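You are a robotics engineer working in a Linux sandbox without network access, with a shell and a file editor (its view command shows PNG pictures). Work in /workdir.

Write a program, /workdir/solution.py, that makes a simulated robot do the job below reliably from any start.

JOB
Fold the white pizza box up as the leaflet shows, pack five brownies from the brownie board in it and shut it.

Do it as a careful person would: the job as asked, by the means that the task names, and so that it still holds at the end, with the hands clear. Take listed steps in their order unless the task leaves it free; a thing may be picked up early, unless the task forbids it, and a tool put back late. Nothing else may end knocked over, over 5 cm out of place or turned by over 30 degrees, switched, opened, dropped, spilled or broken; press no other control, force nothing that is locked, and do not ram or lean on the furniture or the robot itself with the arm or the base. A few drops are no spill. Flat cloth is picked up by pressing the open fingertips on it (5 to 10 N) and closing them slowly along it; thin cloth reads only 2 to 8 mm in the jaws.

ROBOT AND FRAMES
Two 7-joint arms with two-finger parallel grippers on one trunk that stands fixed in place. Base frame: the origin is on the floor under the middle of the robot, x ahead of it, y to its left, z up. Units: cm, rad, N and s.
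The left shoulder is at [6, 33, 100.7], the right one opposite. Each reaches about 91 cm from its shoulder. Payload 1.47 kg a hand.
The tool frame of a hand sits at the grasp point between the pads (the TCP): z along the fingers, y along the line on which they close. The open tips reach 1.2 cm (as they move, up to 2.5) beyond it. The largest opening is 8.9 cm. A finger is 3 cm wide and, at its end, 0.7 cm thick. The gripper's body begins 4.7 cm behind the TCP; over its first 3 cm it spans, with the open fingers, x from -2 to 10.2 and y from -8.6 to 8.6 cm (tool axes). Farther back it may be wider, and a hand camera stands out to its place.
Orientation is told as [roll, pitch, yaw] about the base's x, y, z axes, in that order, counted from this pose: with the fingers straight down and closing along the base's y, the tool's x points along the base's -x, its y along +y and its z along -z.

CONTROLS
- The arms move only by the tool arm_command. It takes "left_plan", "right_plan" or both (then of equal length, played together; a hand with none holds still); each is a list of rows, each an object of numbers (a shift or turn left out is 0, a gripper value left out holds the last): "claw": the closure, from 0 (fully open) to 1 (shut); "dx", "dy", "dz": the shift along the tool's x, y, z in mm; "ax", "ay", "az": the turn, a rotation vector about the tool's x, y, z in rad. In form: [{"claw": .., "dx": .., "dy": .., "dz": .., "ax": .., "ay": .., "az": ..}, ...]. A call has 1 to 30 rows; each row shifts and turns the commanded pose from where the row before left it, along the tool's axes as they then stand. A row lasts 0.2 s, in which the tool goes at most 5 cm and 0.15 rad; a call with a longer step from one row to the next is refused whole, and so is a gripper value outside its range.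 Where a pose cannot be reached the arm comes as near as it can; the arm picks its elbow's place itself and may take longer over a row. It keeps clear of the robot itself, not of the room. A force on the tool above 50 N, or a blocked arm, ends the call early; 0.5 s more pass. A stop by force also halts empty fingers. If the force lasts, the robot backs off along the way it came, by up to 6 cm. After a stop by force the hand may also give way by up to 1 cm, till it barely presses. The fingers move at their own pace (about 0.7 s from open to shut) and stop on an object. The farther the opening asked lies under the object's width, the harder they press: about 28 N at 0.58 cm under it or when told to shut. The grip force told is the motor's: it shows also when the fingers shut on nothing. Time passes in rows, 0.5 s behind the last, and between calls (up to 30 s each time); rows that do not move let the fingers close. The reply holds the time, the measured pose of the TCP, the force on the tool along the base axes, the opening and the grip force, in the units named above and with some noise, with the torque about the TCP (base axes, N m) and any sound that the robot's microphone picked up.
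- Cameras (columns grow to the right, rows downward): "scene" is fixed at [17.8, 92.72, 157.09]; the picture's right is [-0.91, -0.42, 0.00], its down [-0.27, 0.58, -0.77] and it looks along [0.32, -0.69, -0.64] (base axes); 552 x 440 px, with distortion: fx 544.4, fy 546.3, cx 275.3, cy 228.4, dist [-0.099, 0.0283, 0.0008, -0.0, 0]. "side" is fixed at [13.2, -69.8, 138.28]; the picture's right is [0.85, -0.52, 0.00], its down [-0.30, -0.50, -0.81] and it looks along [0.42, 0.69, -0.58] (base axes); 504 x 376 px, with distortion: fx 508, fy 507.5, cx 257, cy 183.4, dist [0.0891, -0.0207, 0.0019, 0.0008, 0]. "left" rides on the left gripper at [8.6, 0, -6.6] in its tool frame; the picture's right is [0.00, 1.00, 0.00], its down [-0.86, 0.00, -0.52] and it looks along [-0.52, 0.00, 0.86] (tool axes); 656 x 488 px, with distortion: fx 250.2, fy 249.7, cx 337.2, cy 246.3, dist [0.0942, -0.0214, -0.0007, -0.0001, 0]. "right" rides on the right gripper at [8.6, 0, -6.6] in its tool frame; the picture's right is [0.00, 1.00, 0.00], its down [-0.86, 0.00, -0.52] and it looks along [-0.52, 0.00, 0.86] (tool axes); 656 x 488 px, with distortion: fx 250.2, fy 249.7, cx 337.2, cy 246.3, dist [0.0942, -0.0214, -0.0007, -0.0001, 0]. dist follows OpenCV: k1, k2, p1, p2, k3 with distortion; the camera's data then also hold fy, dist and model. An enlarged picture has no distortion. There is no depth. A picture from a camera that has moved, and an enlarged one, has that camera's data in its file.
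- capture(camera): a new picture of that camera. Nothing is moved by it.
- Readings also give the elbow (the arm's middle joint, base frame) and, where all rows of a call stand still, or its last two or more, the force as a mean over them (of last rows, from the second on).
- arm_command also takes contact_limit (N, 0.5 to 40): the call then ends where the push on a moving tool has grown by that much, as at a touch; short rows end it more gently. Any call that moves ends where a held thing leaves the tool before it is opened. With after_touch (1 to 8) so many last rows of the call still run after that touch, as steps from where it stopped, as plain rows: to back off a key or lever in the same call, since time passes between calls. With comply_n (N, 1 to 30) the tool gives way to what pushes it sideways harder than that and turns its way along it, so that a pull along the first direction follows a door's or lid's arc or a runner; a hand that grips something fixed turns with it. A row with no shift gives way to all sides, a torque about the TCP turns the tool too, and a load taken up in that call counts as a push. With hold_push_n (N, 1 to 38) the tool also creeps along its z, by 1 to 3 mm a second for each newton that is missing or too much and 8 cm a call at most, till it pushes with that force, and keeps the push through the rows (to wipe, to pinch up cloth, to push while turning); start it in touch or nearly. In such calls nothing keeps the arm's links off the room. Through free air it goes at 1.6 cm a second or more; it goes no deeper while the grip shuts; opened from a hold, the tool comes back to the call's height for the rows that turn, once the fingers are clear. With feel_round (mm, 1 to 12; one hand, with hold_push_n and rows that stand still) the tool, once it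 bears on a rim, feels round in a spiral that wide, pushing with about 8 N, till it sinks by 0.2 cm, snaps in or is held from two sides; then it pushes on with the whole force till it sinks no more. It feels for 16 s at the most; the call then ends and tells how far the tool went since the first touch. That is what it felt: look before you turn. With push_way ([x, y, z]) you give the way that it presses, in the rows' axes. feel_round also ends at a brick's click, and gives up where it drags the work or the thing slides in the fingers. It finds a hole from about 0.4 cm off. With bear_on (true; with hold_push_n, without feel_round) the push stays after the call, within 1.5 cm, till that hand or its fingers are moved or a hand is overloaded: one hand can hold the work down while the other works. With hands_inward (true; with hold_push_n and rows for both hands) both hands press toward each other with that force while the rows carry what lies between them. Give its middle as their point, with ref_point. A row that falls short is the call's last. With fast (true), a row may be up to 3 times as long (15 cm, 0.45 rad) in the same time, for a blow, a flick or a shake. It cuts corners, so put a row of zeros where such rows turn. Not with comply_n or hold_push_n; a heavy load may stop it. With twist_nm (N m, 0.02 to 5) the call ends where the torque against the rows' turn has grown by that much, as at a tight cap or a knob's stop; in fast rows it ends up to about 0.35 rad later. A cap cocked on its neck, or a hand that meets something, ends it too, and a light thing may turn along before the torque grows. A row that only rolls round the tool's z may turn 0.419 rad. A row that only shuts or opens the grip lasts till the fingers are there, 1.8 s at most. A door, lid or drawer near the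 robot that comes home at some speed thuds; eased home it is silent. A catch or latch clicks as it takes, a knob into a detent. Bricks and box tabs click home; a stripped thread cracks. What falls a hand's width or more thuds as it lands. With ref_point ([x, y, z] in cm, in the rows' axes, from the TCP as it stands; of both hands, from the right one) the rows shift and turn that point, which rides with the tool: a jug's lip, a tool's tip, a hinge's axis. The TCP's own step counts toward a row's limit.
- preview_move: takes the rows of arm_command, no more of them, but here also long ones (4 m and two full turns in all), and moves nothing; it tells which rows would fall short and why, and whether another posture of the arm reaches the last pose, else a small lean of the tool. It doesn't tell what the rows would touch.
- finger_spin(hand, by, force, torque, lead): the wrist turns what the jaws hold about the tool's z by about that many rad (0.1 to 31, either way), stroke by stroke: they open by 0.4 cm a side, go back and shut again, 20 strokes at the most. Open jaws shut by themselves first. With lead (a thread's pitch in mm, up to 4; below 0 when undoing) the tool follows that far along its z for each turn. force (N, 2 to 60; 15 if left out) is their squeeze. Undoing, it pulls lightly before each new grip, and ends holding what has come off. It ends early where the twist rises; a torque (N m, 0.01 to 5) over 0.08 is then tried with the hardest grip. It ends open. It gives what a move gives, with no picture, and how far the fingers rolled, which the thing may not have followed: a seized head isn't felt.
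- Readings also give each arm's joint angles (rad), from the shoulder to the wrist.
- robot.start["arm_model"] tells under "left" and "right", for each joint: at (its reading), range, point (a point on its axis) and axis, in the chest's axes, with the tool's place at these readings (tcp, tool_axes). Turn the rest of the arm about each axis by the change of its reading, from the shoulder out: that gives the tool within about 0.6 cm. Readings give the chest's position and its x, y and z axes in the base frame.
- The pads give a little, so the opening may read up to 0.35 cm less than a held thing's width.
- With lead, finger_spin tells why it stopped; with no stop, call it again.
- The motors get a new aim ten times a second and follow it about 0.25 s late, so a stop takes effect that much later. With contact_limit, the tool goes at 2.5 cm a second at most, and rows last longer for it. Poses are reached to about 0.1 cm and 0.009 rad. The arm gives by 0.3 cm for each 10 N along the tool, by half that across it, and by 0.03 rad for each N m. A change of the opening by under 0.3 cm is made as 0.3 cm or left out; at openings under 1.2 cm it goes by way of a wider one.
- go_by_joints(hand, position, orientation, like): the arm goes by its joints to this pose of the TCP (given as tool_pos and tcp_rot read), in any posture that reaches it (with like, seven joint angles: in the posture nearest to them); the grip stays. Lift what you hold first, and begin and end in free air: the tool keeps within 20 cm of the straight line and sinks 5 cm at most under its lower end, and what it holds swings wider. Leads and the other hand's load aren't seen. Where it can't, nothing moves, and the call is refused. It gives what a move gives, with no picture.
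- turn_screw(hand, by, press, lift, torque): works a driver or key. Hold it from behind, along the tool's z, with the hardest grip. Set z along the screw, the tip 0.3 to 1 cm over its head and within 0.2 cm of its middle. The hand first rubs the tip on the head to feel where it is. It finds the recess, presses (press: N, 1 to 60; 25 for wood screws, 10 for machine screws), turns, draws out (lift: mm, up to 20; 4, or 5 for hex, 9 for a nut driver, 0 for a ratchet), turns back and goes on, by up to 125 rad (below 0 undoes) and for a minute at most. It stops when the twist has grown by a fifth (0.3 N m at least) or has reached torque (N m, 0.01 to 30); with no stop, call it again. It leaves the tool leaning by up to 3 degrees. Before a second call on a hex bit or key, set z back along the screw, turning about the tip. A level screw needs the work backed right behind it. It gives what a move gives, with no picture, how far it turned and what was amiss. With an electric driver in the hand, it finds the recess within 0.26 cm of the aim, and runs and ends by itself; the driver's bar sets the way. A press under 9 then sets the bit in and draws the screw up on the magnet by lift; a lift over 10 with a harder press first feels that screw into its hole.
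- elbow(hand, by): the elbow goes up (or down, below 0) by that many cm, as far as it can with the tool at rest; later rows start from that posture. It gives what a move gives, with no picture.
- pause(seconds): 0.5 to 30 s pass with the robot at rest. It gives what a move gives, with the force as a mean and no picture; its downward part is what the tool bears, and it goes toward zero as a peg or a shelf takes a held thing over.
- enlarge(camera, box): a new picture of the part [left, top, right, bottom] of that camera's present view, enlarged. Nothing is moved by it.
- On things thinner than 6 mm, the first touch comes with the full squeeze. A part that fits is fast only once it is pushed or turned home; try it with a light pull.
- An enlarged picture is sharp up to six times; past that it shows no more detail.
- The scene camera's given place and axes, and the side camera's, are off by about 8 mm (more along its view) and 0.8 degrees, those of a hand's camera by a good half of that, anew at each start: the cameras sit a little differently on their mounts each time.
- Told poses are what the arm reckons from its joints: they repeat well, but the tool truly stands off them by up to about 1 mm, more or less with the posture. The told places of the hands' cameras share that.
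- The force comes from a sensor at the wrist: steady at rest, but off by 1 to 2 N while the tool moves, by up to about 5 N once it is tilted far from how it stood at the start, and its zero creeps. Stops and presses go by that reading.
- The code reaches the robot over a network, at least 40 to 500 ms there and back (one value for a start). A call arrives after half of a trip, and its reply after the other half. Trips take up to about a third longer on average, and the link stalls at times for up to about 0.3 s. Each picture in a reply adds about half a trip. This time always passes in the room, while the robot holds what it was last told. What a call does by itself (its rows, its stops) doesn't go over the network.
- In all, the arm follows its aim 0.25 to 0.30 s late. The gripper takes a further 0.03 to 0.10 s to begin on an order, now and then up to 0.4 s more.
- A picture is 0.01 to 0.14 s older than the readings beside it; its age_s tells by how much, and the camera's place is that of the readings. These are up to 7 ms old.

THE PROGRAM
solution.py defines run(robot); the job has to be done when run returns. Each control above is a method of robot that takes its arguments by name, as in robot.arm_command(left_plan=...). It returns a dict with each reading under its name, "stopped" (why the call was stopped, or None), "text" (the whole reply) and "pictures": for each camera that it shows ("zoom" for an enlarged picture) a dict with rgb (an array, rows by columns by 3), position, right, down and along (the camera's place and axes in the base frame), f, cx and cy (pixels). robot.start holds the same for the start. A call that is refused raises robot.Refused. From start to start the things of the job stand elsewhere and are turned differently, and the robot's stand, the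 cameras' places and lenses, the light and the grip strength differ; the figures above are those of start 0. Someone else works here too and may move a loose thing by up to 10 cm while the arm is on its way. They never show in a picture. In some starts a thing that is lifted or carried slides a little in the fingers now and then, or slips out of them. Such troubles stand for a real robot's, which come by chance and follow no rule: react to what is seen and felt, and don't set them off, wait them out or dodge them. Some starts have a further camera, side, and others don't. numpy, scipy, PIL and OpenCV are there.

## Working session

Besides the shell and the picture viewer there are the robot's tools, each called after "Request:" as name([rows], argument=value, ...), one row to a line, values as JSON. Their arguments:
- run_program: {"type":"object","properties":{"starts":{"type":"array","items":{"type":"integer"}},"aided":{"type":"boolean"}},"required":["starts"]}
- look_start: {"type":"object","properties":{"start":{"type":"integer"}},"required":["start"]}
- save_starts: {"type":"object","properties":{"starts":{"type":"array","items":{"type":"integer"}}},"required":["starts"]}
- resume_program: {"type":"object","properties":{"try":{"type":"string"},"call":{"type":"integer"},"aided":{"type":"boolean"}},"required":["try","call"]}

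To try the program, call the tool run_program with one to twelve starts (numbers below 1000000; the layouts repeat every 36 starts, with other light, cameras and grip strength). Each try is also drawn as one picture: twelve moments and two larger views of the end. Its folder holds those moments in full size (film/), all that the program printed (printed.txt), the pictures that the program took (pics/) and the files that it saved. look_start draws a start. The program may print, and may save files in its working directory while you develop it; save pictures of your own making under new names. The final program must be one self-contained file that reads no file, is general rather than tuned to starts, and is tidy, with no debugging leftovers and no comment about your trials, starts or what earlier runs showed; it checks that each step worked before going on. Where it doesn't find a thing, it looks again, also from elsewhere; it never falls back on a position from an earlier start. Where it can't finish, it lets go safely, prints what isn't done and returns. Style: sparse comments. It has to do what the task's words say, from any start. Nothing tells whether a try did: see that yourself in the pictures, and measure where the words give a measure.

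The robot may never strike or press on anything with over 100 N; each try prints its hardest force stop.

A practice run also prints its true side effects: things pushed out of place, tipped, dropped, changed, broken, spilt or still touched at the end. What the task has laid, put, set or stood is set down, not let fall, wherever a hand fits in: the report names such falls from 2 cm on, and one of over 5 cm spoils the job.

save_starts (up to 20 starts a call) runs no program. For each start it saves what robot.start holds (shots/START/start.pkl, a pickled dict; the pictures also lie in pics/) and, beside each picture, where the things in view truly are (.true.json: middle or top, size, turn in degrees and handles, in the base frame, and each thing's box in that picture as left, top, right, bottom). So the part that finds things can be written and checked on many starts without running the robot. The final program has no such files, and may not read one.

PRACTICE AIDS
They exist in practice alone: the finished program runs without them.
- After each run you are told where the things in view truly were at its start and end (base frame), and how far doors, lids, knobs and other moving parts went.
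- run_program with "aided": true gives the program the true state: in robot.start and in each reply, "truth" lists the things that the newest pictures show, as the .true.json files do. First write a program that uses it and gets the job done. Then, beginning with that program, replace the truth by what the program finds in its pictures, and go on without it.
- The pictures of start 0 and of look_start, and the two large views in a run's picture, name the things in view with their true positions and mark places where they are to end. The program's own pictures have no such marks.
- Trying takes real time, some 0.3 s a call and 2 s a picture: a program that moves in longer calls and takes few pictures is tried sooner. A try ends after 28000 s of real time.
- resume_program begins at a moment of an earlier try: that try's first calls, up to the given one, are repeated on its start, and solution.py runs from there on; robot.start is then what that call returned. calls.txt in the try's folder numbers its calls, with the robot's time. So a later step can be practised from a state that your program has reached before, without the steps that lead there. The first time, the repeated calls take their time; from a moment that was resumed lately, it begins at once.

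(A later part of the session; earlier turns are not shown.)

Request:
run_program(starts=[177,178,179,180,181,182,183,184,185,186,187,188])

```text
start 177: the program ran to its end; ended at 665 s after 376 calls; force stops 0; side effects: none; picture: runs/108_start177/film.png
truly, at the start (base frame, cm): white pizza box middle [62.8, -5.1, 74.2], turned 18.0 degrees; brownie middle [56.3, -37.7, 75.9], turned -105.0 degrees; white pizza box inside top [62.7, -5.0, 74.3], turned 18.0 degrees; brownie middle [50.5, -28.0, 75.9], turned -110.0 degrees; brownie middle [48.2, -35.0, 75.9], turned -103.0 degrees; brownie middle [65.5, -36.8, 75.9], turned -108.0 degrees; brownie middle [58.6, -30.6, 75.9], turned -112.0 degrees; white pizza box back wall middle [58.9, 6.5, 74.2], turned to -0.1 degrees (shut 90.0, open 0.0); white pizza box left back ear middle [47.8, 2.7, 74.2], turned to -0.0 degrees (shut 90.0, open 0.0); white pizza box left side middle [51.7, -8.8, 74.2], turned to -0.0 degrees (shut 90.0, open 0.0); white pizza box right back ear middle [70.0, 10.1, 74.2], turned to -0.0 degrees (shut 90.0, open 0.0); white pizza box lid middle [55.2, 17.6, 74.1], turned to 0.1 degrees (shut 90.0, open 0.0); white pizza box right side middle [73.9, -1.4, 74.2], turned to -0.0 degrees (shut 90.0, open 0.0); white pizza box left lid wing middle [44.9, 14.5, 74.1], turned to 0.0 degrees (shut 90.0, open 0.0); white pizza box right lid wing middle [65.3, 21.3, 74.1], turned to 0.0 degrees (shut 90.0, open 0.0); white pizza box front wall middle [66.6, -16.7, 74.2], turned to 0.0 degrees (shut 90.0, open 0.0)
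truly, at the end (base frame, cm): white pizza box middle [49.4, 1.1, 74.1], turned 0.0 degrees; brownie middle [54.1, 4.8, 75.2], turned -90.0 degrees; white pizza box inside top [49.4, 1.3, 74.3], turned 0.0 degrees; brownie middle [54.0, -2.0, 75.2], turned -90.0 degrees; brownie middle [49.1, 1.4, 75.2], turned -90.0 degrees; brownie middle [44.1, 4.9, 75.2], turned -90.0 degrees; brownie middle [44.1, -2.0, 75.2], turned -90.0 degrees; white pizza box wall top middle [49.3, -8.3, 79.3], turned to 81.6 degrees (shut 90.0, open 0.0); white pizza box front wall middle [49.3, -8.6, 76.7], turned to 89.5 degrees (shut 90.0, open 0.0); white pizza box inner wall middle [49.3, -7.9, 76.8], turned to 97.6 degrees (shut 90.0, open 0.0); white pizza box right front ear middle [55.6, -8.3, 76.7], turned to 89.6 degrees (shut 90.0, open 0.0); white pizza box lid flap middle [49.4, -7.5, 76.5], turned to 86.8 degrees (shut 90.0, open 0.0); white pizza box back wall middle [49.5, 10.8, 76.7], turned to 88.9 degrees (shut 90.0, open 0.0); white pizza box right back ear middle [55.8, 10.4, 76.7], turned to 89.5 degrees (shut 90.0, open 0.0); white pizza box left front ear middle [43.1, -8.2, 76.7], turned to 89.6 degrees (shut 90.0, open 0.0); white pizza box left back ear middle [43.1, 10.5, 76.7], turned to 89.5 degrees (shut 90.0, open 0.0)
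truly, parts that move: white pizza box back wall turns from 90 (shut) to 0 (open) degrees: -0.1 at the start, -0.6 to 90.5 on the way, 88.9 at the end; white pizza box left back ear turns from 90 (shut) to 0 (open) degrees: -0 at the start, -18.2 to 156.9 on the way, 89.5 at the end; white pizza box left side turns from 90 (shut) to 0 (open) degrees: -0 at the start, -0 to 142.8 on the way, 89.5 at the end; white pizza box right back ear turns from 90 (shut) to 0 (open) degrees: -0 at the start, -8.2 to 154.6 on the way, 89.5 at the end; white pizza box lid turns from 90 (shut) to 0 (open) degrees: 0.1 at the start, -1.2 to 93.2 on the way, 93.2 at the end; white pizza box right side turns from 90 (shut) to 0 (open) degrees: -0 at the start, -0 to 138.6 on the way, 89.5 at the end; white pizza box left lid wing turns from 90 (shut) to 0 (open) degrees: 0 at the start, 0 to 161.1 on the way, 94 at the end; white pizza box right lid wing turns from 90 (shut) to 0 (open) degrees: 0 at the start, 0 to 159.3 on the way, 92.8 at the end
The box is folded, holds five brownies and is shut.

start 178: the program ran to its end; ended at 753 s after 363 calls; force stops 0; side effects: none; picture: runs/108_start178/film.png
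truly, at the start (base frame, cm): white pizza box middle [62.3, 1.8, 74.2], turned 10.0 degrees; brownie middle [63.8, -35.6, 75.9], turned 86.0 degrees; white pizza box inside top [62.2, 1.9, 74.3], turned 10.0 degrees; brownie middle [72.3, -35.7, 75.9], turned 87.0 degrees; brownie middle [72.4, -28.3, 75.9], turned 95.0 degrees; brownie middle [55.4, -31.8, 75.9], turned 89.0 degrees; brownie middle [63.9, -28.2, 75.9], turned 92.0 degrees; white pizza box left side middle [50.7, -0.3, 74.2], turned to -0.0 degrees (shut 90.0, open 0.0); white pizza box left back ear middle [48.6, 11.7, 74.2], turned to -0.0 degrees (shut 90.0, open 0.0); white pizza box left front ear middle [52.9, -12.4, 74.2], turned to 0.0 degrees (shut 90.0, open 0.0); white pizza box back wall middle [60.1, 13.8, 74.2], turned to -0.1 degrees (shut 90.0, open 0.0); white pizza box front wall middle [64.4, -10.3, 74.2], turned to 0.0 degrees (shut 90.0, open 0.0); white pizza box wall top middle [64.9, -13.1, 74.2], turned to 0.0 degrees (shut 90.0, open 0.0); white pizza box left lid wing middle [47.5, 23.8, 74.1], turned to 0.0 degrees (shut 90.0, open 0.0); white pizza box inner wall middle [65.4, -15.9, 74.1], turned to 0.0 degrees (shut 90.0, open 0.0); white pizza box right side middle [73.8, 3.8, 74.2], turned to -0.0 degrees (shut 90.0, open 0.0)
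truly, at the end (base frame, cm): white pizza box middle [53.5, 0.7, 74.1], turned -2.0 degrees; brownie middle [58.5, 4.3, 75.2], turned 88.0 degrees; white pizza box inside top [53.5, 0.9, 74.3], turned -2.0 degrees; brownie middle [58.3, -2.5, 75.2], turned 88.0 degrees; brownie middle [53.5, 1.2, 75.2], turned 88.0 degrees; brownie middle [48.5, 4.5, 75.2], turned 88.0 degrees; brownie middle [48.3, -2.1, 75.2], turned 88.0 degrees; white pizza box wall top middle [53.2, -8.6, 79.3], turned to 81.6 degrees (shut 90.0, open 0.0); white pizza box front wall middle [53.2, -8.9, 76.7], turned to 89.5 degrees (shut 90.0, open 0.0); white pizza box inner wall middle [53.2, -8.2, 76.8], turned to 97.5 degrees (shut 90.0, open 0.0); white pizza box right front ear middle [59.4, -8.8, 76.7], turned to 89.6 degrees (shut 90.0, open 0.0); white pizza box lid flap middle [53.2, -7.9, 76.5], turned to 88.1 degrees (shut 90.0, open 0.0); white pizza box back wall middle [53.7, 10.4, 76.7], turned to 90.0 degrees (shut 90.0, open 0.0); white pizza box right back ear middle [60.1, 9.9, 76.7], turned to 89.6 degrees (shut 90.0, open 0.0); white pizza box left front ear middle [46.9, -8.4, 76.7], turned to 89.6 degrees (shut 90.0, open 0.0); white pizza box left back ear middle [47.4, 10.3, 76.7], turned to 89.6 degrees (shut 90.0, open 0.0)
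truly, parts that move: white pizza box left side turns from 90 (shut) to 0 (open) degrees: -0 at the start, -0 to 141.5 on the way, 89.4 at the end; white pizza box left back ear turns from 90 (shut) to 0 (open) degrees: -0 at the start, -14.3 to 156.5 on the way, 89.6 at the end; white pizza box left front ear turns from 90 (shut) to 0 (open) degrees: 0 at the start, -14.3 to 148.3 on the way, 89.6 at the end; white pizza box back wall turns from 90 (shut) to 0 (open) degrees: -0.1 at the start, -0.3 to 90.5 on the way, 90 at the end; white pizza box front wall turns from 90 (shut) to 0 (open) degrees: 0 at the start, -0.1 to 90.6 on the way, 89.5 at the end; white pizza box wall top turns from 90 (shut) to 0 (open) degrees: 0 at the start, 0 to 96.5 on the way, 81.6 at the end; white pizza box left lid wing turns from 90 (shut) to 0 (open) degrees: 0 at the start, 0 to 158.8 on the way, 92.9 at the end; white pizza box inner wall turns from 90 (shut) to 0 (open) degrees: 0 at the start, -0.3 to 108.5 on the way, 97.5 at the end
The box is folded, holds five brownies and is shut.

start 179: the program ran to its end; ended at 754 s after 362 calls; force stops 0; side effects: none; picture: runs/108_start179/film.png
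truly, at the start (base frame, cm): white pizza box middle [56.2, 2.2, 74.2], turned 3.0 degrees; brownie middle [59.6, -35.6, 75.9], turned -72.0 degrees; white pizza box inside top [56.2, 2.4, 74.3], turned 3.0 degrees; brownie middle [50.3, -34.7, 75.9], turned -75.0 degrees; brownie middle [42.3, -37.4, 75.9], turned -74.0 degrees; brownie middle [52.7, -41.7, 75.9], turned -69.0 degrees; brownie middle [44.6, -44.4, 75.9], turned -66.0 degrees; brownie board middle [51.5, -38.2, 74.5], turned -72.0 degrees; white pizza box left side middle [44.5, 1.6, 74.2], turned to -0.0 degrees (shut 90.0, open 0.0); white pizza box left front ear middle [45.2, -10.7, 74.2], turned to 0.0 degrees (shut 90.0, open 0.0); white pizza box front wall middle [56.9, -10.0, 74.2], turned to 0.0 degrees (shut 90.0, open 0.0); white pizza box left back ear middle [43.8, 13.7, 74.2], turned to -0.0 degrees (shut 90.0, open 0.0); white pizza box wall top middle [57.0, -12.9, 74.2], turned to 0.0 degrees (shut 90.0, open 0.0); white pizza box inner wall middle [57.2, -15.7, 74.1], turned to 0.0 degrees (shut 90.0, open 0.0); white pizza box back wall middle [55.5, 14.4, 74.2], turned to -0.1 degrees (shut 90.0, open 0.0)
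truly, at the end (base frame, cm): white pizza box middle [44.3, 1.0, 74.1], turned 0.0 degrees; brownie middle [49.3, -2.0, 75.2], turned -90.0 degrees; brownie middle [39.4, 4.7, 75.2], turned -90.0 degrees; brownie middle [39.4, -2.0, 75.2], turned -90.0 degrees; white pizza box wall top middle [44.3, -8.4, 79.3], turned to 81.5 degrees (shut 90.0, open 0.0); white pizza box front wall middle [44.3, -8.7, 76.7], turned to 89.5 degrees (shut 90.0, open 0.0); white pizza box inner wall middle [44.3, -8.0, 76.8], turned to 97.7 degrees (shut 90.0, open 0.0); white pizza box right front ear middle [50.5, -8.4, 76.7], turned to 89.6 degrees (shut 90.0, open 0.0); white pizza box lid flap middle [44.3, -7.5, 76.5], turned to 85.3 degrees (shut 90.0, open 0.0); white pizza box back wall middle [44.3, 10.7, 76.7], turned to 87.7 degrees (shut 90.0, open 0.0); white pizza box right back ear middle [50.6, 10.3, 76.7], turned to 89.5 degrees (shut 90.0, open 0.0); white pizza box left front ear middle [38.0, -8.4, 76.7], turned to 89.6 degrees (shut 90.0, open 0.0); white pizza box left back ear middle [38.0, 10.3, 76.7], turned to 89.7 degrees (shut 90.0, open 0.0); white pizza box lid middle [44.3, 1.7, 78.9], turned to 94.4 degrees (shut 90.0, open 0.0); white pizza box right side middle [53.4, 1.0, 76.7], turned to 89.8 degrees (shut 90.0, open 0.0); white pizza box right lid wing middle [52.9, 1.4, 76.9], turned to 93.2 degrees (shut 90.0, open 0.0)
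truly, parts that move: white pizza box left side turns from 90 (shut) to 0 (open) degrees: -0 at the start, -0 to 141.7 on the way, 89.6 at the end; white pizza box left front ear turns from 90 (shut) to 0 (open) degrees: 0 at the start, -14.8 to 147.3 on the way, 89.6 at the end; white pizza box front wall turns from 90 (shut) to 0 (open) degrees: 0 at the start, 0 to 90.8 on the way, 89.5 at the end; white pizza box left back ear turns from 90 (shut) to 0 (open) degrees: -0 at the start, -14.7 to 154.4 on the way, 89.7 at the end; white pizza box wall top turns from 90 (shut) to 0 (open) degrees: 0 at the start, 0 to 97.3 on the way, 81.5 at the end; white pizza box inner wall turns from 90 (shut) to 0 (open) degrees: 0 at the start, -0.1 to 108 on the way, 97.7 at the end; white pizza box back wall turns from 90 (shut) to 0 (open) degrees: -0.1 at the start, -0.6 to 90.5 on the way, 87.7 at the end; white pizza box right front ear turns from 90 (shut) to 0 (open) degrees: 0 at the start, -8.7 to 146.9 on the way, 89.6 at the end
The box is folded, holds five brownies and is shut.

start 180: the program ran to its end; ended at 728 s after 398 calls; force stops 0; side effects: none; picture: runs/108_start180/film.png
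truly, at the start (base frame, cm): white pizza box middle [52.9, -4.7, 74.2], turned -4.0 degrees; brownie middle [63.2, -29.8, 76.1], turned 69.0 degrees; white pizza box inside top [53.0, -4.6, 74.3], turned -4.0 degrees; brownie middle [52.3, -32.7, 76.1], turned 60.0 degrees; brownie middle [46.3, -25.7, 76.2], turned 64.0 degrees; brownie middle [59.9, -36.4, 76.0], turned 62.0 degrees; brownie middle [55.5, -26.2, 76.2], turned 67.0 degrees; white pizza box back wall middle [53.8, 7.5, 74.1], turned to 0.0 degrees (shut 90.0, open 0.0); white pizza box left side middle [41.3, -3.9, 74.2], turned to -0.0 degrees (shut 90.0, open 0.0); white pizza box left back ear middle [42.2, 8.3, 74.1], turned to 0.0 degrees (shut 90.0, open 0.0); white pizza box right side middle [64.6, -5.6, 74.2], turned to 0.0 degrees (shut 90.0, open 0.0); white pizza box right back ear middle [65.5, 6.6, 74.1], turned to 0.0 degrees (shut 90.0, open 0.0); brownie board middle [53.9, -29.4, 74.7], turned 64.0 degrees; white pizza box front wall middle [52.0, -16.9, 74.2], turned to 0.0 degrees (shut 90.0, open 0.0); white pizza box lid middle [54.7, 19.1, 74.1], turned to 0.0 degrees (shut 90.0, open 0.0); white pizza box left front ear middle [40.4, -16.1, 74.2], turned to -0.0 degrees (shut 90.0, open 0.0)
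truly, at the end (base frame, cm): white pizza box middle [44.6, 0.4, 74.1], turned -2.0 degrees; brownie middle [49.7, 3.9, 75.2], turned 88.0 degrees; white pizza box inside top [44.6, 0.6, 74.3], turned -2.0 degrees; brownie middle [49.4, -3.0, 75.2], turned 88.0 degrees; brownie middle [44.7, 0.6, 75.2], turned 88.0 degrees; brownie middle [39.7, 4.1, 75.2], turned 88.0 degrees; brownie middle [39.5, -2.7, 75.2], turned 88.0 degrees; white pizza box wall top middle [44.3, -8.9, 79.3], turned to 81.9 degrees (shut 90.0, open 0.0); white pizza box front wall middle [44.3, -9.2, 76.7], turned to 89.5 degrees (shut 90.0, open 0.0); white pizza box inner wall middle [44.3, -8.5, 76.8], turned to 97.2 degrees (shut 90.0, open 0.0); white pizza box right front ear middle [50.5, -9.1, 76.7], turned to 89.6 degrees (shut 90.0, open 0.0); white pizza box lid flap middle [44.3, -8.2, 76.5], turned to 87.6 degrees (shut 90.0, open 0.0); white pizza box back wall middle [44.9, 10.1, 76.7], turned to 89.5 degrees (shut 90.0, open 0.0); white pizza box right back ear middle [51.2, 9.6, 76.7], turned to 89.6 degrees (shut 90.0, open 0.0); white pizza box left front ear middle [38.1, -8.7, 76.7], turned to 89.6 degrees (shut 90.0, open 0.0); white pizza box left back ear middle [38.6, 10.0, 76.7], turned to 89.6 degrees (shut 90.0, open 0.0)
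truly, parts that move: white pizza box back wall turns from 90 (shut) to 0 (open) degrees: 0 at the start, -0.5 to 90.5 on the way, 89.5 at the end; white pizza box left side turns from 90 (shut) to 0 (open) degrees: -0 at the start, -0 to 140.5 on the way, 89.5 at the end; white pizza box left back ear turns from 90 (shut) to 0 (open) degrees: 0 at the start, -12.4 to 156.2 on the way, 89.6 at the end; white pizza box right side turns from 90 (shut) to 0 (open) degrees: 0 at the start, 0 to 139.4 on the way, 89.5 at the end; white pizza box right back ear turns from 90 (shut) to 0 (open) degrees: 0 at the start, -9.9 to 151 on the way, 89.6 at the end; white pizza box front wall turns from 90 (shut) to 0 (open) degrees: 0 at the start, -0.1 to 90.6 on the way, 89.5 at the end; white pizza box lid turns from 90 (shut) to 0 (open) degrees: 0 at the start, -1.1 to 92.5 on the way, 92.5 at the end; white pizza box left front ear turns from 90 (shut) to 0 (open) degrees: -0 at the start, -12.4 to 147 on the way, 89.6 at the end
The box is folded, holds five brownies and is shut.

start 181: the program ran to its end; ended at 740 s after 369 calls; force stops 0; side effects: none; picture: runs/108_start181/film.png
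truly, at the start (base frame, cm): white pizza box middle [55.5, 6.8, 74.1], turned 14.0 degrees; brownie middle [61.2, -23.8, 75.9], turned -80.0 degrees; white pizza box inside top [55.4, 7.0, 74.3], turned 14.0 degrees; brownie middle [70.3, -25.4, 75.9], turned -77.0 degrees; brownie middle [54.6, -32.9, 75.9], turned -71.0 degrees; brownie middle [62.9, -31.0, 75.9], turned -74.0 degrees; brownie middle [52.9, -25.7, 75.9], turned -79.0 degrees; brownie board middle [62.0, -27.4, 74.5], turned -77.0 degrees; white pizza box left front ear middle [47.0, -7.9, 74.1], turned to -0.0 degrees (shut 90.0, open 0.0); white pizza box inner wall middle [59.7, -10.7, 74.1], turned to 0.0 degrees (shut 90.0, open 0.0); white pizza box wall top middle [59.0, -7.9, 74.1], turned to -0.0 degrees (shut 90.0, open 0.0); white pizza box left side middle [44.1, 4.0, 74.1], turned to 0.0 degrees (shut 90.0, open 0.0); white pizza box front wall middle [58.3, -5.1, 74.1], turned to -0.0 degrees (shut 90.0, open 0.0); white pizza box left back ear middle [41.2, 15.9, 74.1], turned to 0.0 degrees (shut 90.0, open 0.0); white pizza box back wall middle [52.6, 18.7, 74.1], turned to -0.0 degrees (shut 90.0, open 0.0); white pizza box left lid wing middle [39.3, 27.9, 74.1], turned to 0.0 degrees (shut 90.0, open 0.0)
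truly, at the end (base frame, cm): white pizza box middle [49.5, 1.0, 74.1], turned 0.0 degrees; brownie middle [54.6, 4.7, 75.2], turned -89.0 degrees; white pizza box inside top [49.5, 1.2, 74.3], turned 0.0 degrees; brownie middle [54.4, -2.0, 75.2], turned -90.0 degrees; brownie middle [49.3, 1.3, 75.2], turned -90.0 degrees; brownie middle [44.4, 4.8, 75.2], turned -90.0 degrees; brownie middle [44.3, -2.0, 75.2], turned -89.0 degrees; white pizza box wall top middle [49.5, -8.3, 79.3], turned to 81.9 degrees (shut 90.0, open 0.0); white pizza box front wall middle [49.5, -8.6, 76.7], turned to 89.5 degrees (shut 90.0, open 0.0); white pizza box inner wall middle [49.5, -7.9, 76.8], turned to 97.3 degrees (shut 90.0, open 0.0); white pizza box right front ear middle [55.8, -8.3, 76.7], turned to 89.6 degrees (shut 90.0, open 0.0); white pizza box lid flap middle [49.5, -7.6, 76.5], turned to 87.5 degrees (shut 90.0, open 0.0); white pizza box back wall middle [49.5, 10.7, 76.7], turned to 89.5 degrees (shut 90.0, open 0.0); white pizza box right back ear middle [55.8, 10.4, 76.7], turned to 90.0 degrees (shut 90.0, open 0.0); white pizza box left front ear middle [43.3, -8.3, 76.7], turned to 89.6 degrees (shut 90.0, open 0.0); white pizza box left back ear middle [43.1, 10.4, 76.7], turned to 89.6 degrees (shut 90.0, open 0.0)
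truly, parts that move: white pizza box left front ear turns from 90 (shut) to 0 (open) degrees: -0 at the start, -16.5 to 148.7 on the way, 89.6 at the end; white pizza box inner wall turns from 90 (shut) to 0 (open) degrees: 0 at the start, -0.4 to 108.5 on the way, 97.3 at the end; white pizza box wall top turns from 90 (shut) to 0 (open) degrees: -0 at the start, -0 to 96.9 on the way, 81.9 at the end; white pizza box left side turns from 90 (shut) to 0 (open) degrees: 0 at the start, 0 to 142.1 on the way, 89.5 at the end; white pizza box front wall turns from 90 (shut) to 0 (open) degrees: -0 at the start, -0 to 90.5 on the way, 89.5 at the end; white pizza box left back ear turns from 90 (shut) to 0 (open) degrees: 0 at the start, -16.5 to 156.8 on the way, 89.6 at the end; white pizza box back wall turns from 90 (shut) to 0 (open) degrees: -0 at the start, -0.3 to 90.6 on the way, 89.5 at the end; white pizza box left lid wing turns from 90 (shut) to 0 (open) degrees: 0 at the start, 0 to 159.9 on the way, 93.3 at the end
The box is folded, holds five brownies and is shut.

start 182: the program ran to its end; ended at 793 s after 399 calls; force stops 0; side effects: none; picture: runs/108_start182/film.png
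truly, at the start (base frame, cm): white pizza box middle [59.1, -8.1, 74.2], turned -6.0 degrees; brownie middle [77.0, -35.7, 76.1], turned 65.0 degrees; white pizza box inside top [59.2, -7.9, 74.3], turned -6.0 degrees; brownie middle [69.7, -31.4, 76.1], turned 62.0 degrees; brownie middle [65.9, -37.7, 76.1], turned 56.0 degrees; brownie middle [60.5, -30.3, 76.2], turned 59.0 degrees; brownie middle [73.2, -42.1, 76.0], turned 57.0 degrees; white pizza box left side middle [47.5, -7.0, 74.2], turned to -0.0 degrees (shut 90.0, open 0.0); white pizza box left back ear middle [48.7, 5.1, 74.2], turned to -0.0 degrees (shut 90.0, open 0.0); white pizza box back wall middle [60.3, 4.1, 74.2], turned to 0.0 degrees (shut 90.0, open 0.0); white pizza box left front ear middle [46.3, -19.2, 74.2], turned to -0.0 degrees (shut 90.0, open 0.0); white pizza box inner wall middle [57.4, -26.0, 74.2], turned to -0.0 degrees (shut 90.0, open 0.0); white pizza box left lid wing middle [50.8, 17.1, 74.2], turned to -0.0 degrees (shut 90.0, open 0.0); white pizza box wall top middle [57.7, -23.1, 74.2], turned to -0.0 degrees (shut 90.0, open 0.0); white pizza box front wall middle [58.0, -20.3, 74.2], turned to 0.0 degrees (shut 90.0, open 0.0); white pizza box lid middle [61.5, 15.7, 74.2], turned to 0.0 degrees (shut 90.0, open 0.0)
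truly, at the end (base frame, cm): white pizza box middle [53.3, 0.9, 74.1], turned -1.0 degrees; brownie middle [58.4, 4.6, 75.2], turned 89.0 degrees; white pizza box inside top [53.3, 1.1, 74.3], turned -1.0 degrees; brownie middle [58.0, -2.0, 75.2], turned 89.0 degrees; brownie middle [53.3, 1.2, 75.2], turned 89.0 degrees; brownie middle [48.3, 4.6, 75.2], turned 89.0 degrees; brownie middle [48.1, -2.1, 75.2], turned 89.0 degrees; white pizza box wall top middle [53.1, -8.5, 79.3], turned to 82.2 degrees (shut 90.0, open 0.0); white pizza box front wall middle [53.1, -8.8, 76.7], turned to 89.5 degrees (shut 90.0, open 0.0); white pizza box inner wall middle [53.1, -8.1, 76.8], turned to 97.0 degrees (shut 90.0, open 0.0); white pizza box right front ear middle [59.4, -8.5, 76.7], turned to 89.6 degrees (shut 90.0, open 0.0); white pizza box lid flap middle [53.1, -7.6, 76.5], turned to 85.3 degrees (shut 90.0, open 0.0); white pizza box back wall middle [53.4, 10.7, 76.7], turned to 87.6 degrees (shut 90.0, open 0.0); white pizza box right back ear middle [59.7, 10.2, 76.7], turned to 89.5 degrees (shut 90.0, open 0.0); white pizza box left front ear middle [46.9, -8.4, 76.7], turned to 89.6 degrees (shut 90.0, open 0.0); white pizza box left back ear middle [47.1, 10.3, 76.7], turned to 89.6 degrees (shut 90.0, open 0.0)
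truly, parts that move: white pizza box left side turns from 90 (shut) to 0 (open) degrees: -0 at the start, -0 to 138.7 on the way, 89.6 at the end; white pizza box left back ear turns from 90 (shut) to 0 (open) degrees: -0 at the start, -8.5 to 154.7 on the way, 89.6 at the end; white pizza box back wall turns from 90 (shut) to 0 (open) degrees: 0 at the start, -0.3 to 90.5 on the way, 87.6 at the end; white pizza box left front ear turns from 90 (shut) to 0 (open) degrees: -0 at the start, -8.5 to 151.9 on the way, 89.6 at the end; white pizza box inner wall turns from 90 (shut) to 0 (open) degrees: -0 at the start, -0.3 to 107.1 on the way, 97 at the end; white pizza box left lid wing turns from 90 (shut) to 0 (open) degrees: -0 at the start, -0 to 156.6 on the way, 91.3 at the end; white pizza box wall top turns from 90 (shut) to 0 (open) degrees: -0 at the start, -0 to 97.2 on the way, 82.2 at the end; white pizza box front wall turns from 90 (shut) to 0 (open) degrees: 0 at the start, -0.1 to 90.6 on the way, 89.5 at the end
The box is folded, holds five brownies and is shut.

start 183: the program ran to its end; ended at 745 s after 375 calls; force stops 0; side effects: none; picture: runs/108_start183/film.png
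truly, at the start (base frame, cm): white pizza box middle [52.8, 1.7, 74.2], turned -10.0 degrees; brownie middle [59.4, -22.2, 76.1], turned 103.0 degrees; white pizza box inside top [52.9, 1.9, 74.3], turned -10.0 degrees; brownie middle [67.8, -20.6, 76.1], turned 106.0 degrees; brownie middle [60.8, -29.4, 76.0], turned 97.0 degrees; brownie middle [69.2, -27.9, 76.0], turned 99.0 degrees; brownie middle [51.8, -27.4, 76.1], turned 101.0 degrees; white pizza box inner wall middle [49.7, -16.0, 74.2], turned to -0.0 degrees (shut 90.0, open 0.0); brownie board middle [60.1, -25.8, 74.7], turned 101.0 degrees; white pizza box wall top middle [50.2, -13.2, 74.2], turned to -0.0 degrees (shut 90.0, open 0.0); white pizza box front wall middle [50.7, -10.4, 74.2], turned to 0.0 degrees (shut 90.0, open 0.0); white pizza box left side middle [41.3, 3.7, 74.2], turned to -0.0 degrees (shut 90.0, open 0.0); white pizza box left front ear middle [39.2, -8.3, 74.2], turned to -0.0 degrees (shut 90.0, open 0.0); white pizza box right front ear middle [62.2, -12.4, 74.2], turned to 0.0 degrees (shut 90.0, open 0.0); white pizza box left back ear middle [43.4, 15.7, 74.2], turned to 0.0 degrees (shut 90.0, open 0.0); white pizza box back wall middle [55.0, 13.7, 74.2], turned to 0.0 degrees (shut 90.0, open 0.0)
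truly, at the end (base frame, cm): white pizza box middle [49.0, 1.0, 74.1], turned 0.0 degrees; brownie middle [53.7, 4.9, 75.2], turned 91.0 degrees; white pizza box inside top [49.0, 1.2, 74.3], turned 0.0 degrees; brownie middle [53.9, -2.0, 75.2], turned 91.0 degrees; brownie middle [48.8, 1.3, 75.2], turned 91.0 degrees; brownie middle [43.9, 4.7, 75.2], turned 91.0 degrees; brownie middle [43.9, -2.1, 75.2], turned 91.0 degrees; white pizza box wall top middle [49.1, -8.4, 79.3], turned to 82.2 degrees (shut 90.0, open 0.0); white pizza box front wall middle [49.1, -8.7, 76.7], turned to 89.5 degrees (shut 90.0, open 0.0); white pizza box inner wall middle [49.1, -8.0, 76.8], turned to 97.0 degrees (shut 90.0, open 0.0); white pizza box right front ear middle [55.3, -8.3, 76.7], turned to 89.6 degrees (shut 90.0, open 0.0); white pizza box lid flap middle [49.1, -7.6, 76.5], turned to 87.4 degrees (shut 90.0, open 0.0); white pizza box back wall middle [48.9, 10.7, 76.7], turned to 89.4 degrees (shut 90.0, open 0.0); white pizza box right back ear middle [55.3, 10.4, 76.7], turned to 89.6 degrees (shut 90.0, open 0.0); white pizza box left front ear middle [42.8, -8.4, 76.7], turned to 89.6 degrees (shut 90.0, open 0.0); white pizza box left back ear middle [42.6, 10.3, 76.7], turned to 89.6 degrees (shut 90.0, open 0.0)
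truly, parts that move: white pizza box inner wall turns from 90 (shut) to 0 (open) degrees: -0 at the start, -0.3 to 108.4 on the way, 97 at the end; white pizza box wall top turns from 90 (shut) to 0 (open) degrees: -0 at the start, -0 to 96.3 on the way, 82.2 at the end; white pizza box front wall turns from 90 (shut) to 0 (open) degrees: 0 at the start, -0.1 to 90.6 on the way, 89.5 at the end; white pizza box left side turns from 90 (shut) to 0 (open) degrees: -0 at the start, -0 to 141 on the way, 89.5 at the end; white pizza box left front ear turns from 90 (shut) to 0 (open) degrees: -0 at the start, -13.3 to 149.8 on the way, 89.6 at the end; white pizza box right front ear turns from 90 (shut) to 0 (open) degrees: 0 at the start, -8.5 to 148.3 on the way, 89.6 at the end; white pizza box left back ear turns from 90 (shut) to 0 (open) degrees: 0 at the start, -13.2 to 156.2 on the way, 89.6 at the end; white pizza box back wall turns from 90 (shut) to 0 (open) degrees: 0 at the start, -0.3 to 90.5 on the way, 89.4 at the end
The box is folded, holds five brownies and is shut.

start 184: the program ran to its end; ended at 720 s after 376 calls; force stops 0; side effects: none; picture: runs/108_start184/film.png
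truly, at the start (base frame, cm): white pizza box middle [49.7, 8.9, 74.2], turned -5.0 degrees; brownie middle [58.5, -36.3, 75.9], turned 85.0 degrees; white pizza box inside top [49.7, 9.0, 74.3], turned -5.0 degrees; brownie middle [50.1, -35.8, 75.9], turned 83.0 degrees; brownie middle [59.0, -28.9, 75.9], turned 92.0 degrees; brownie middle [41.8, -31.6, 75.9], turned 87.0 degrees; brownie middle [50.5, -28.4, 75.9], turned 89.0 degrees; brownie board middle [50.3, -32.1, 74.5], turned 87.0 degrees; white pizza box left front ear middle [36.9, -2.3, 74.2], turned to 0.0 degrees (shut 90.0, open 0.0); white pizza box left side middle [38.0, 9.9, 74.2], turned to -0.0 degrees (shut 90.0, open 0.0); white pizza box front wall middle [48.5, -3.3, 74.2], turned to 0.0 degrees (shut 90.0, open 0.0); white pizza box wall top middle [48.3, -6.2, 74.2], turned to 0.0 degrees (shut 90.0, open 0.0); white pizza box inner wall middle [48.0, -9.0, 74.1], turned to 0.0 degrees (shut 90.0, open 0.0); white pizza box left back ear middle [39.1, 22.1, 74.2], turned to -0.0 degrees (shut 90.0, open 0.0); white pizza box back wall middle [50.8, 21.0, 74.2], turned to -0.1 degrees (shut 90.0, open 0.0); white pizza box right front ear middle [60.2, -4.4, 74.2], turned to 0.0 degrees (shut 90.0, open 0.0)
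truly, at the end (base frame, cm): white pizza box middle [50.7, 0.9, 74.1], turned 0.0 degrees; brownie middle [55.6, 4.7, 75.2], turned 90.0 degrees; white pizza box inside top [50.7, 1.0, 74.3], turned 0.0 degrees; brownie middle [55.6, -2.2, 75.2], turned 90.0 degrees; brownie middle [50.6, 1.3, 75.2], turned 90.0 degrees; brownie middle [45.6, 4.7, 75.2], turned 90.0 degrees; brownie middle [45.6, -2.1, 75.2], turned 90.0 degrees; white pizza box wall top middle [50.7, -8.5, 79.3], turned to 82.6 degrees (shut 90.0, open 0.0); white pizza box front wall middle [50.7, -8.8, 76.7], turned to 89.5 degrees (shut 90.0, open 0.0); white pizza box inner wall middle [50.7, -8.1, 76.8], turned to 96.5 degrees (shut 90.0, open 0.0); white pizza box right front ear middle [56.9, -8.5, 76.7], turned to 89.6 degrees (shut 90.0, open 0.0); white pizza box lid flap middle [50.7, -7.7, 76.5], turned to 85.8 degrees (shut 90.0, open 0.0); white pizza box back wall middle [50.8, 10.6, 76.7], turned to 88.0 degrees (shut 90.0, open 0.0); white pizza box right back ear middle [57.1, 10.1, 76.7], turned to 90.2 degrees (shut 90.0, open 0.0); white pizza box left front ear middle [44.5, -8.4, 76.7], turned to 89.6 degrees (shut 90.0, open 0.0); white pizza box left back ear middle [44.5, 10.2, 76.7], turned to 89.5 degrees (shut 90.0, open 0.0)
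truly, parts that move: white pizza box left front ear turns from 90 (shut) to 0 (open) degrees: 0 at the start, -14.9 to 150.1 on the way, 89.6 at the end; white pizza box left side turns from 90 (shut) to 0 (open) degrees: -0 at the start, -0 to 141.8 on the way, 89.6 at the end; white pizza box front wall turns from 90 (shut) to 0 (open) degrees: 0 at the start, -0.1 to 90.7 on the way, 89.5 at the end; white pizza box wall top turns from 90 (shut) to 0 (open) degrees: 0 at the start, 0 to 97.3 on the way, 82.6 at the end; white pizza box inner wall turns from 90 (shut) to 0 (open) degrees: 0 at the start, -0.2 to 108.4 on the way, 96.5 at the end; white pizza box left back ear turns from 90 (shut) to 0 (open) degrees: -0 at the start, -14.9 to 154.7 on the way, 89.5 at the end; white pizza box back wall turns from 90 (shut) to 0 (open) degrees: -0.1 at the start, -0.4 to 90.5 on the way, 88 at the end; white pizza box right front ear turns from 90 (shut) to 0 (open) degrees: 0 at the start, -8.3 to 149.4 on the way, 89.6 at the end
The box is folded, holds five brownies and is shut.

start 185: the program ran to its end; ended at 691 s after 383 calls; force stops 0; side effects: none; picture: runs/108_start185/film.png
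truly, at the start (base frame, cm): white pizza box middle [55.4, -5.9, 74.2], turned 33.0 degrees; brownie middle [72.6, -35.0, 76.1], turned -103.0 degrees; white pizza box inside top [55.3, -5.8, 74.3], turned 33.0 degrees; brownie middle [63.5, -36.8, 76.0], turned -100.0 degrees; brownie middle [56.8, -27.8, 76.2], turned -105.0 degrees; brownie middle [65.1, -29.6, 76.2], turned -106.0 degrees; brownie middle [55.2, -35.0, 76.0], turned -97.0 degrees; white pizza box back wall middle [48.7, 4.3, 74.2], turned to 0.0 degrees (shut 90.0, open 0.0); white pizza box left back ear middle [38.9, -2.2, 74.2], turned to 0.0 degrees (shut 90.0, open 0.0); white pizza box right back ear middle [58.5, 10.7, 74.2], turned to 0.0 degrees (shut 90.0, open 0.0); white pizza box lid middle [42.2, 14.0, 74.2], turned to -0.0 degrees (shut 90.0, open 0.0); white pizza box left side middle [45.6, -12.4, 74.2], turned to 0.1 degrees (shut 90.0, open 0.0); white pizza box right side middle [65.2, 0.5, 74.2], turned to -0.0 degrees (shut 90.0, open 0.0); white pizza box left lid wing middle [33.1, 8.4, 74.1], turned to 0.0 degrees (shut 90.0, open 0.0); white pizza box right lid wing middle [51.0, 20.2, 74.2], turned to 0.0 degrees (shut 90.0, open 0.0); white pizza box front wall middle [62.2, -16.1, 74.2], turned to -0.0 degrees (shut 90.0, open 0.0)
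truly, at the end (base frame, cm): white pizza box middle [49.5, 0.7, 74.1], turned 0.0 degrees; brownie middle [54.6, 4.6, 75.2], turned -90.0 degrees; white pizza box inside top [49.5, 0.9, 74.3], turned 0.0 degrees; brownie middle [54.5, -2.4, 75.2], turned -90.0 degrees; brownie middle [49.4, 1.2, 75.2], turned -90.0 degrees; brownie middle [44.4, 4.5, 75.2], turned -90.0 degrees; brownie middle [44.5, -2.3, 75.2], turned -90.0 degrees; white pizza box wall top middle [49.5, -8.6, 79.3], turned to 81.6 degrees (shut 90.0, open 0.0); white pizza box front wall middle [49.5, -8.9, 76.7], turned to 89.5 degrees (shut 90.0, open 0.0); white pizza box inner wall middle [49.5, -8.2, 76.8], turned to 97.5 degrees (shut 90.0, open 0.0); white pizza box right front ear middle [55.7, -8.6, 76.7], turned to 89.6 degrees (shut 90.0, open 0.0); white pizza box lid flap middle [49.5, -7.9, 76.5], turned to 87.8 degrees (shut 90.0, open 0.0); white pizza box back wall middle [49.6, 10.4, 76.7], turned to 89.7 degrees (shut 90.0, open 0.0); white pizza box right back ear middle [55.9, 10.0, 76.7], turned to 89.6 degrees (shut 90.0, open 0.0); white pizza box left front ear middle [43.2, -8.6, 76.7], turned to 89.6 degrees (shut 90.0, open 0.0); white pizza box left back ear middle [43.3, 10.1, 76.7], turned to 89.6 degrees (shut 90.0, open 0.0)
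truly, parts that move: white pizza box back wall turns from 90 (shut) to 0 (open) degrees: 0 at the start, -0.3 to 90.5 on the way, 89.7 at the end; white pizza box left back ear turns from 90 (shut) to 0 (open) degrees: 0 at the start, -15.9 to 154.8 on the way, 89.6 at the end; white pizza box right back ear turns from 90 (shut) to 0 (open) degrees: 0 at the start, -8 to 154.8 on the way, 89.6 at the end; white pizza box lid turns from 90 (shut) to 0 (open) degrees: -0 at the start, -1.2 to 92.4 on the way, 92.4 at the end; white pizza box left side turns from 90 (shut) to 0 (open) degrees: 0.1 at the start, 0 to 141.9 on the way, 89.4 at the end; white pizza box right side turns from 90 (shut) to 0 (open) degrees: -0 at the start, -0 to 138.5 on the way, 89.8 at the end; white pizza box left lid wing turns from 90 (shut) to 0 (open) degrees: 0 at the start, 0 to 159.9 on the way, 93.1 at the end; white pizza box right lid wing turns from 90 (shut) to 0 (open) degrees: 0 at the start, 0 to 160.5 on the way, 93.6 at the end
The box is folded, holds five brownies and is shut.

start 186: the program ran to its end; ended at 752 s after 389 calls; force stops 0; side effects: none; picture: runs/108_start186/film.png
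truly, at the start (base frame, cm): white pizza box middle [59.6, 1.7, 74.2], turned -17.0 degrees; brownie middle [55.3, -24.5, 75.9], turned -92.0 degrees; white pizza box inside top [59.7, 1.9, 74.3], turned -17.0 degrees; brownie middle [63.9, -27.9, 75.9], turned -88.0 degrees; brownie middle [46.8, -24.8, 75.9], turned -90.0 degrees; brownie middle [55.5, -31.9, 75.9], turned -85.0 degrees; brownie middle [47.0, -32.2, 75.9], turned -83.0 degrees; white pizza box left side middle [48.4, 5.2, 74.2], turned to -0.0 degrees (shut 90.0, open 0.0); white pizza box left front ear middle [44.8, -6.5, 74.2], turned to 0.0 degrees (shut 90.0, open 0.0); white pizza box left back ear middle [52.1, 16.8, 74.2], turned to -0.0 degrees (shut 90.0, open 0.0); white pizza box front wall middle [56.0, -10.0, 74.2], turned to 0.0 degrees (shut 90.0, open 0.0); white pizza box wall top middle [55.1, -12.7, 74.2], turned to 0.0 degrees (shut 90.0, open 0.0); white pizza box inner wall middle [54.3, -15.4, 74.1], turned to 0.0 degrees (shut 90.0, open 0.0); white pizza box back wall middle [63.3, 13.4, 74.2], turned to -0.1 degrees (shut 90.0, open 0.0); white pizza box right side middle [70.8, -1.8, 74.2], turned to -0.0 degrees (shut 90.0, open 0.0); white pizza box right front ear middle [67.1, -13.5, 74.2], turned to 0.0 degrees (shut 90.0, open 0.0)
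truly, at the end (base frame, cm): white pizza box middle [49.3, 1.1, 74.1], turned -1.0 degrees; brownie middle [53.7, -2.2, 75.2], turned 86.0 degrees; white pizza box inside top [49.3, 1.3, 74.3], turned -1.0 degrees; brownie middle [54.4, 4.8, 75.2], turned -90.0 degrees; brownie middle [49.4, 1.5, 75.2], turned -90.0 degrees; brownie middle [44.3, 4.9, 75.2], turned -90.0 degrees; brownie middle [44.2, -1.9, 75.2], turned -90.0 degrees; white pizza box wall top middle [49.2, -8.2, 79.3], turned to 82.5 degrees (shut 90.0, open 0.0); white pizza box front wall middle [49.2, -8.5, 76.7], turned to 89.5 degrees (shut 90.0, open 0.0); white pizza box inner wall middle [49.2, -7.8, 76.8], turned to 96.7 degrees (shut 90.0, open 0.0); white pizza box right front ear middle [55.4, -8.3, 76.7], turned to 89.6 degrees (shut 90.0, open 0.0); white pizza box back wall middle [49.4, 10.9, 76.7], turned to 87.7 degrees (shut 90.0, open 0.0); white pizza box lid flap middle [49.2, -7.4, 76.5], turned to 85.3 degrees (shut 90.0, open 0.0); white pizza box right back ear middle [55.7, 10.4, 76.7], turned to 89.5 degrees (shut 90.0, open 0.0); white pizza box left front ear middle [43.0, -8.1, 76.7], turned to 89.6 degrees (shut 90.0, open 0.0); white pizza box left back ear middle [43.1, 10.5, 76.7], turned to 89.7 degrees (shut 90.0, open 0.0)
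truly, parts that move: white pizza box left side turns from 90 (shut) to 0 (open) degrees: -0 at the start, -0 to 141.8 on the way, 89.6 at the end; white pizza box left front ear turns from 90 (shut) to 0 (open) degrees: 0 at the start, -15.2 to 149.9 on the way, 89.6 at the end; white pizza box left back ear turns from 90 (shut) to 0 (open) degrees: -0 at the start, -15.1 to 155.5 on the way, 89.7 at the end; white pizza box front wall turns from 90 (shut) to 0 (open) degrees: 0 at the start, 0 to 90.7 on the way, 89.5 at the end; white pizza box wall top turns from 90 (shut) to 0 (open) degrees: 0 at the start, 0 to 96.9 on the way, 82.5 at the end; white pizza box inner wall turns from 90 (shut) to 0 (open) degrees: 0 at the start, -0.2 to 107.3 on the way, 96.7 at the end; white pizza box back wall turns from 90 (shut) to 0 (open) degrees: -0.1 at the start, -0.9 to 90.5 on the way, 87.7 at the end; white pizza box right side turns from 90 (shut) to 0 (open) degrees: -0 at the start, -0 to 138.5 on the way, 89.9 at the end
pack a brownie: the brownie is not in the fingers
The box is folded, holds five brownies and is shut.

start 187: the program ran to its end; ended at 720 s after 365 calls; force stops 0; side effects: none; picture: runs/108_start187/film.png
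truly, at the start (base frame, cm): white pizza box middle [55.7, 7.2, 74.1], turned -14.0 degrees; brownie middle [54.1, -33.7, 75.9], turned -73.0 degrees; white pizza box inside top [55.7, 7.4, 74.3], turned -14.0 degrees; brownie middle [52.5, -26.5, 75.9], turned -80.0 degrees; brownie middle [62.4, -31.9, 75.9], turned -75.0 degrees; brownie middle [60.9, -24.7, 75.9], turned -82.0 degrees; brownie middle [69.9, -26.5, 75.9], turned -78.0 degrees; white pizza box left side middle [44.3, 10.0, 74.1], turned to 0.0 degrees (shut 90.0, open 0.0); white pizza box left front ear middle [41.4, -1.9, 74.1], turned to -0.0 degrees (shut 90.0, open 0.0); white pizza box left back ear middle [47.2, 21.8, 74.1], turned to 0.0 degrees (shut 90.0, open 0.0); white pizza box front wall middle [52.8, -4.7, 74.1], turned to -0.0 degrees (shut 90.0, open 0.0); white pizza box wall top middle [52.1, -7.5, 74.1], turned to -0.0 degrees (shut 90.0, open 0.0); white pizza box inner wall middle [51.5, -10.2, 74.1], turned to 0.0 degrees (shut 90.0, open 0.0); brownie board middle [61.6, -28.3, 74.5], turned -78.0 degrees; white pizza box back wall middle [58.6, 19.1, 74.1], turned to -0.0 degrees (shut 90.0, open 0.0); white pizza box right side middle [67.1, 4.4, 74.1], turned to 0.0 degrees (shut 90.0, open 0.0)
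truly, at the end (base frame, cm): white pizza box middle [48.7, 1.0, 74.1], turned -1.0 degrees; brownie middle [53.7, 4.7, 75.2], turned -91.0 degrees; white pizza box inside top [48.7, 1.2, 74.3], turned -1.0 degrees; brownie middle [53.6, -2.0, 75.2], turned -91.0 degrees; brownie middle [48.6, 1.4, 75.2], turned -91.0 degrees; brownie middle [43.6, 4.9, 75.2], turned -91.0 degrees; brownie middle [43.6, -1.9, 75.2], turned -91.0 degrees; white pizza box wall top middle [48.6, -8.3, 79.3], turned to 82.2 degrees (shut 90.0, open 0.0); white pizza box front wall middle [48.6, -8.7, 76.7], turned to 89.5 degrees (shut 90.0, open 0.0); white pizza box inner wall middle [48.6, -8.0, 76.8], turned to 96.9 degrees (shut 90.0, open 0.0); white pizza box right front ear middle [54.8, -8.4, 76.7], turned to 89.6 degrees (shut 90.0, open 0.0); white pizza box lid flap middle [48.6, -7.5, 76.5], turned to 85.4 degrees (shut 90.0, open 0.0); white pizza box back wall middle [48.9, 10.8, 76.7], turned to 87.7 degrees (shut 90.0, open 0.0); white pizza box right back ear middle [55.2, 10.3, 76.7], turned to 89.5 degrees (shut 90.0, open 0.0); white pizza box left front ear middle [42.4, -8.2, 76.7], turned to 89.6 degrees (shut 90.0, open 0.0); white pizza box left back ear middle [42.6, 10.5, 76.7], turned to 89.6 degrees (shut 90.0, open 0.0)
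truly, parts that move: white pizza box left side turns from 90 (shut) to 0 (open) degrees: 0 at the start, 0 to 141.2 on the way, 89.6 at the end; white pizza box left front ear turns from 90 (shut) to 0 (open) degrees: -0 at the start, -14.1 to 148.8 on the way, 89.6 at the end; white pizza box left back ear turns from 90 (shut) to 0 (open) degrees: 0 at the start, -14 to 155.3 on the way, 89.6 at the end; white pizza box front wall turns from 90 (shut) to 0 (open) degrees: -0 at the start, -0.1 to 90.6 on the way, 89.5 at the end; white pizza box wall top turns from 90 (shut) to 0 (open) degrees: -0 at the start, -0 to 97 on the way, 82.2 at the end; white pizza box inner wall turns from 90 (shut) to 0 (open) degrees: 0 at the start, -0.2 to 108.8 on the way, 96.9 at the end; white pizza box back wall turns from 90 (shut) to 0 (open) degrees: -0 at the start, -0.7 to 90.5 on the way, 87.7 at the end; white pizza box right side turns from 90 (shut) to 0 (open) degrees: 0 at the start, 0 to 137.3 on the way, 89.7 at the end
The box is folded, holds five brownies and is shut.

start 188: the program ran to its end; ended at 846 s after 394 calls; force stops 0; side effects: none; picture: runs/108_start188/film.png
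truly, at the start (base frame, cm): white pizza box middle [57.4, 1.0, 74.1], turned 27.0 degrees; brownie middle [69.9, -30.1, 75.9], turned 106.0 degrees; white pizza box inside top [57.4, 1.1, 74.3], turned 27.0 degrees; brownie middle [52.5, -31.9, 75.9], turned 108.0 degrees; brownie middle [59.5, -25.7, 75.9], turned 111.0 degrees; brownie middle [67.6, -23.1, 75.9], turned 113.0 degrees; brownie middle [61.8, -32.8, 75.9], turned 104.0 degrees; white pizza box left back ear middle [41.5, 6.4, 74.1], turned to 0.0 degrees (shut 90.0, open 0.0); white pizza box left side middle [47.0, -4.4, 74.1], turned to 0.0 degrees (shut 90.0, open 0.0); white pizza box back wall middle [51.8, 11.8, 74.1], turned to -0.0 degrees (shut 90.0, open 0.0); white pizza box left lid wing middle [36.8, 17.6, 74.1], turned to 0.0 degrees (shut 90.0, open 0.0); brownie board middle [60.6, -29.2, 74.5], turned 108.0 degrees; white pizza box lid middle [46.5, 22.2, 74.1], turned to 0.0 degrees (shut 90.0, open 0.0); white pizza box left front ear middle [52.7, -15.3, 74.1], turned to -0.0 degrees (shut 90.0, open 0.0); white pizza box right back ear middle [62.2, 17.1, 74.1], turned to 0.0 degrees (shut 90.0, open 0.0); white pizza box right side middle [67.8, 6.3, 74.1], turned to 0.0 degrees (shut 90.0, open 0.0)
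truly, at the end (base frame, cm): white pizza box middle [49.5, 1.0, 74.1], turned 0.0 degrees; brownie middle [54.3, 4.8, 75.2], turned 90.0 degrees; white pizza box inside top [49.5, 1.1, 74.3], turned 0.0 degrees; brownie middle [54.4, -1.9, 75.2], turned 90.0 degrees; brownie middle [49.3, 1.4, 75.2], turned 91.0 degrees; brownie middle [44.2, 4.7, 75.2], turned 91.0 degrees; brownie middle [44.3, -2.1, 75.2], turned 91.0 degrees; white pizza box wall top middle [49.5, -8.4, 79.3], turned to 81.5 degrees (shut 90.0, open 0.0); white pizza box front wall middle [49.5, -8.7, 76.7], turned to 89.5 degrees (shut 90.0, open 0.0); white pizza box inner wall middle [49.5, -8.0, 76.8], turned to 97.6 degrees (shut 90.0, open 0.0); white pizza box right front ear middle [55.8, -8.3, 76.7], turned to 89.6 degrees (shut 90.0, open 0.0); white pizza box lid flap middle [49.5, -7.6, 76.5], turned to 87.6 degrees (shut 90.0, open 0.0); white pizza box back wall middle [49.4, 10.7, 76.7], turned to 89.6 degrees (shut 90.0, open 0.0); white pizza box right back ear middle [55.7, 10.3, 76.7], turned to 90.1 degrees (shut 90.0, open 0.0); white pizza box left front ear middle [43.3, -8.4, 76.7], turned to 89.6 degrees (shut 90.0, open 0.0); white pizza box left back ear middle [43.1, 10.3, 76.7], turned to 89.6 degrees (shut 90.0, open 0.0)
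truly, parts that move: white pizza box left back ear turns from 90 (shut) to 0 (open) degrees: 0 at the start, -12 to 156.2 on the way, 89.6 at the end; white pizza box left side turns from 90 (shut) to 0 (open) degrees: 0 at the start, 0 to 140.4 on the way, 89.5 at the end; white pizza box back wall turns from 90 (shut) to 0 (open) degrees: -0 at the start, -0.7 to 90.5 on the way, 89.6 at the end; white pizza box left lid wing turns from 90 (shut) to 0 (open) degrees: 0 at the start, 0 to 159.3 on the way, 93.4 at the end; white pizza box lid turns from 90 (shut) to 0 (open) degrees: 0 at the start, -1.3 to 92.5 on the way, 92.5 at the end; white pizza box left front ear turns from 90 (shut) to 0 (open) degrees: -0 at the start, -12 to 148.4 on the way, 89.6 at the end; white pizza box right back ear turns from 90 (shut) to 0 (open) degrees: 0 at the start, -8.2 to 154.5 on the way, 90.1 at the end; white pizza box right side turns from 90 (shut) to 0 (open) degrees: 0 at the start, 0 to 138.6 on the way, 89.6 at the end
The box is folded, holds five brownies and is shut.
```

```bash
cd /workdir && ./V 108
```

```text
(no output)
```

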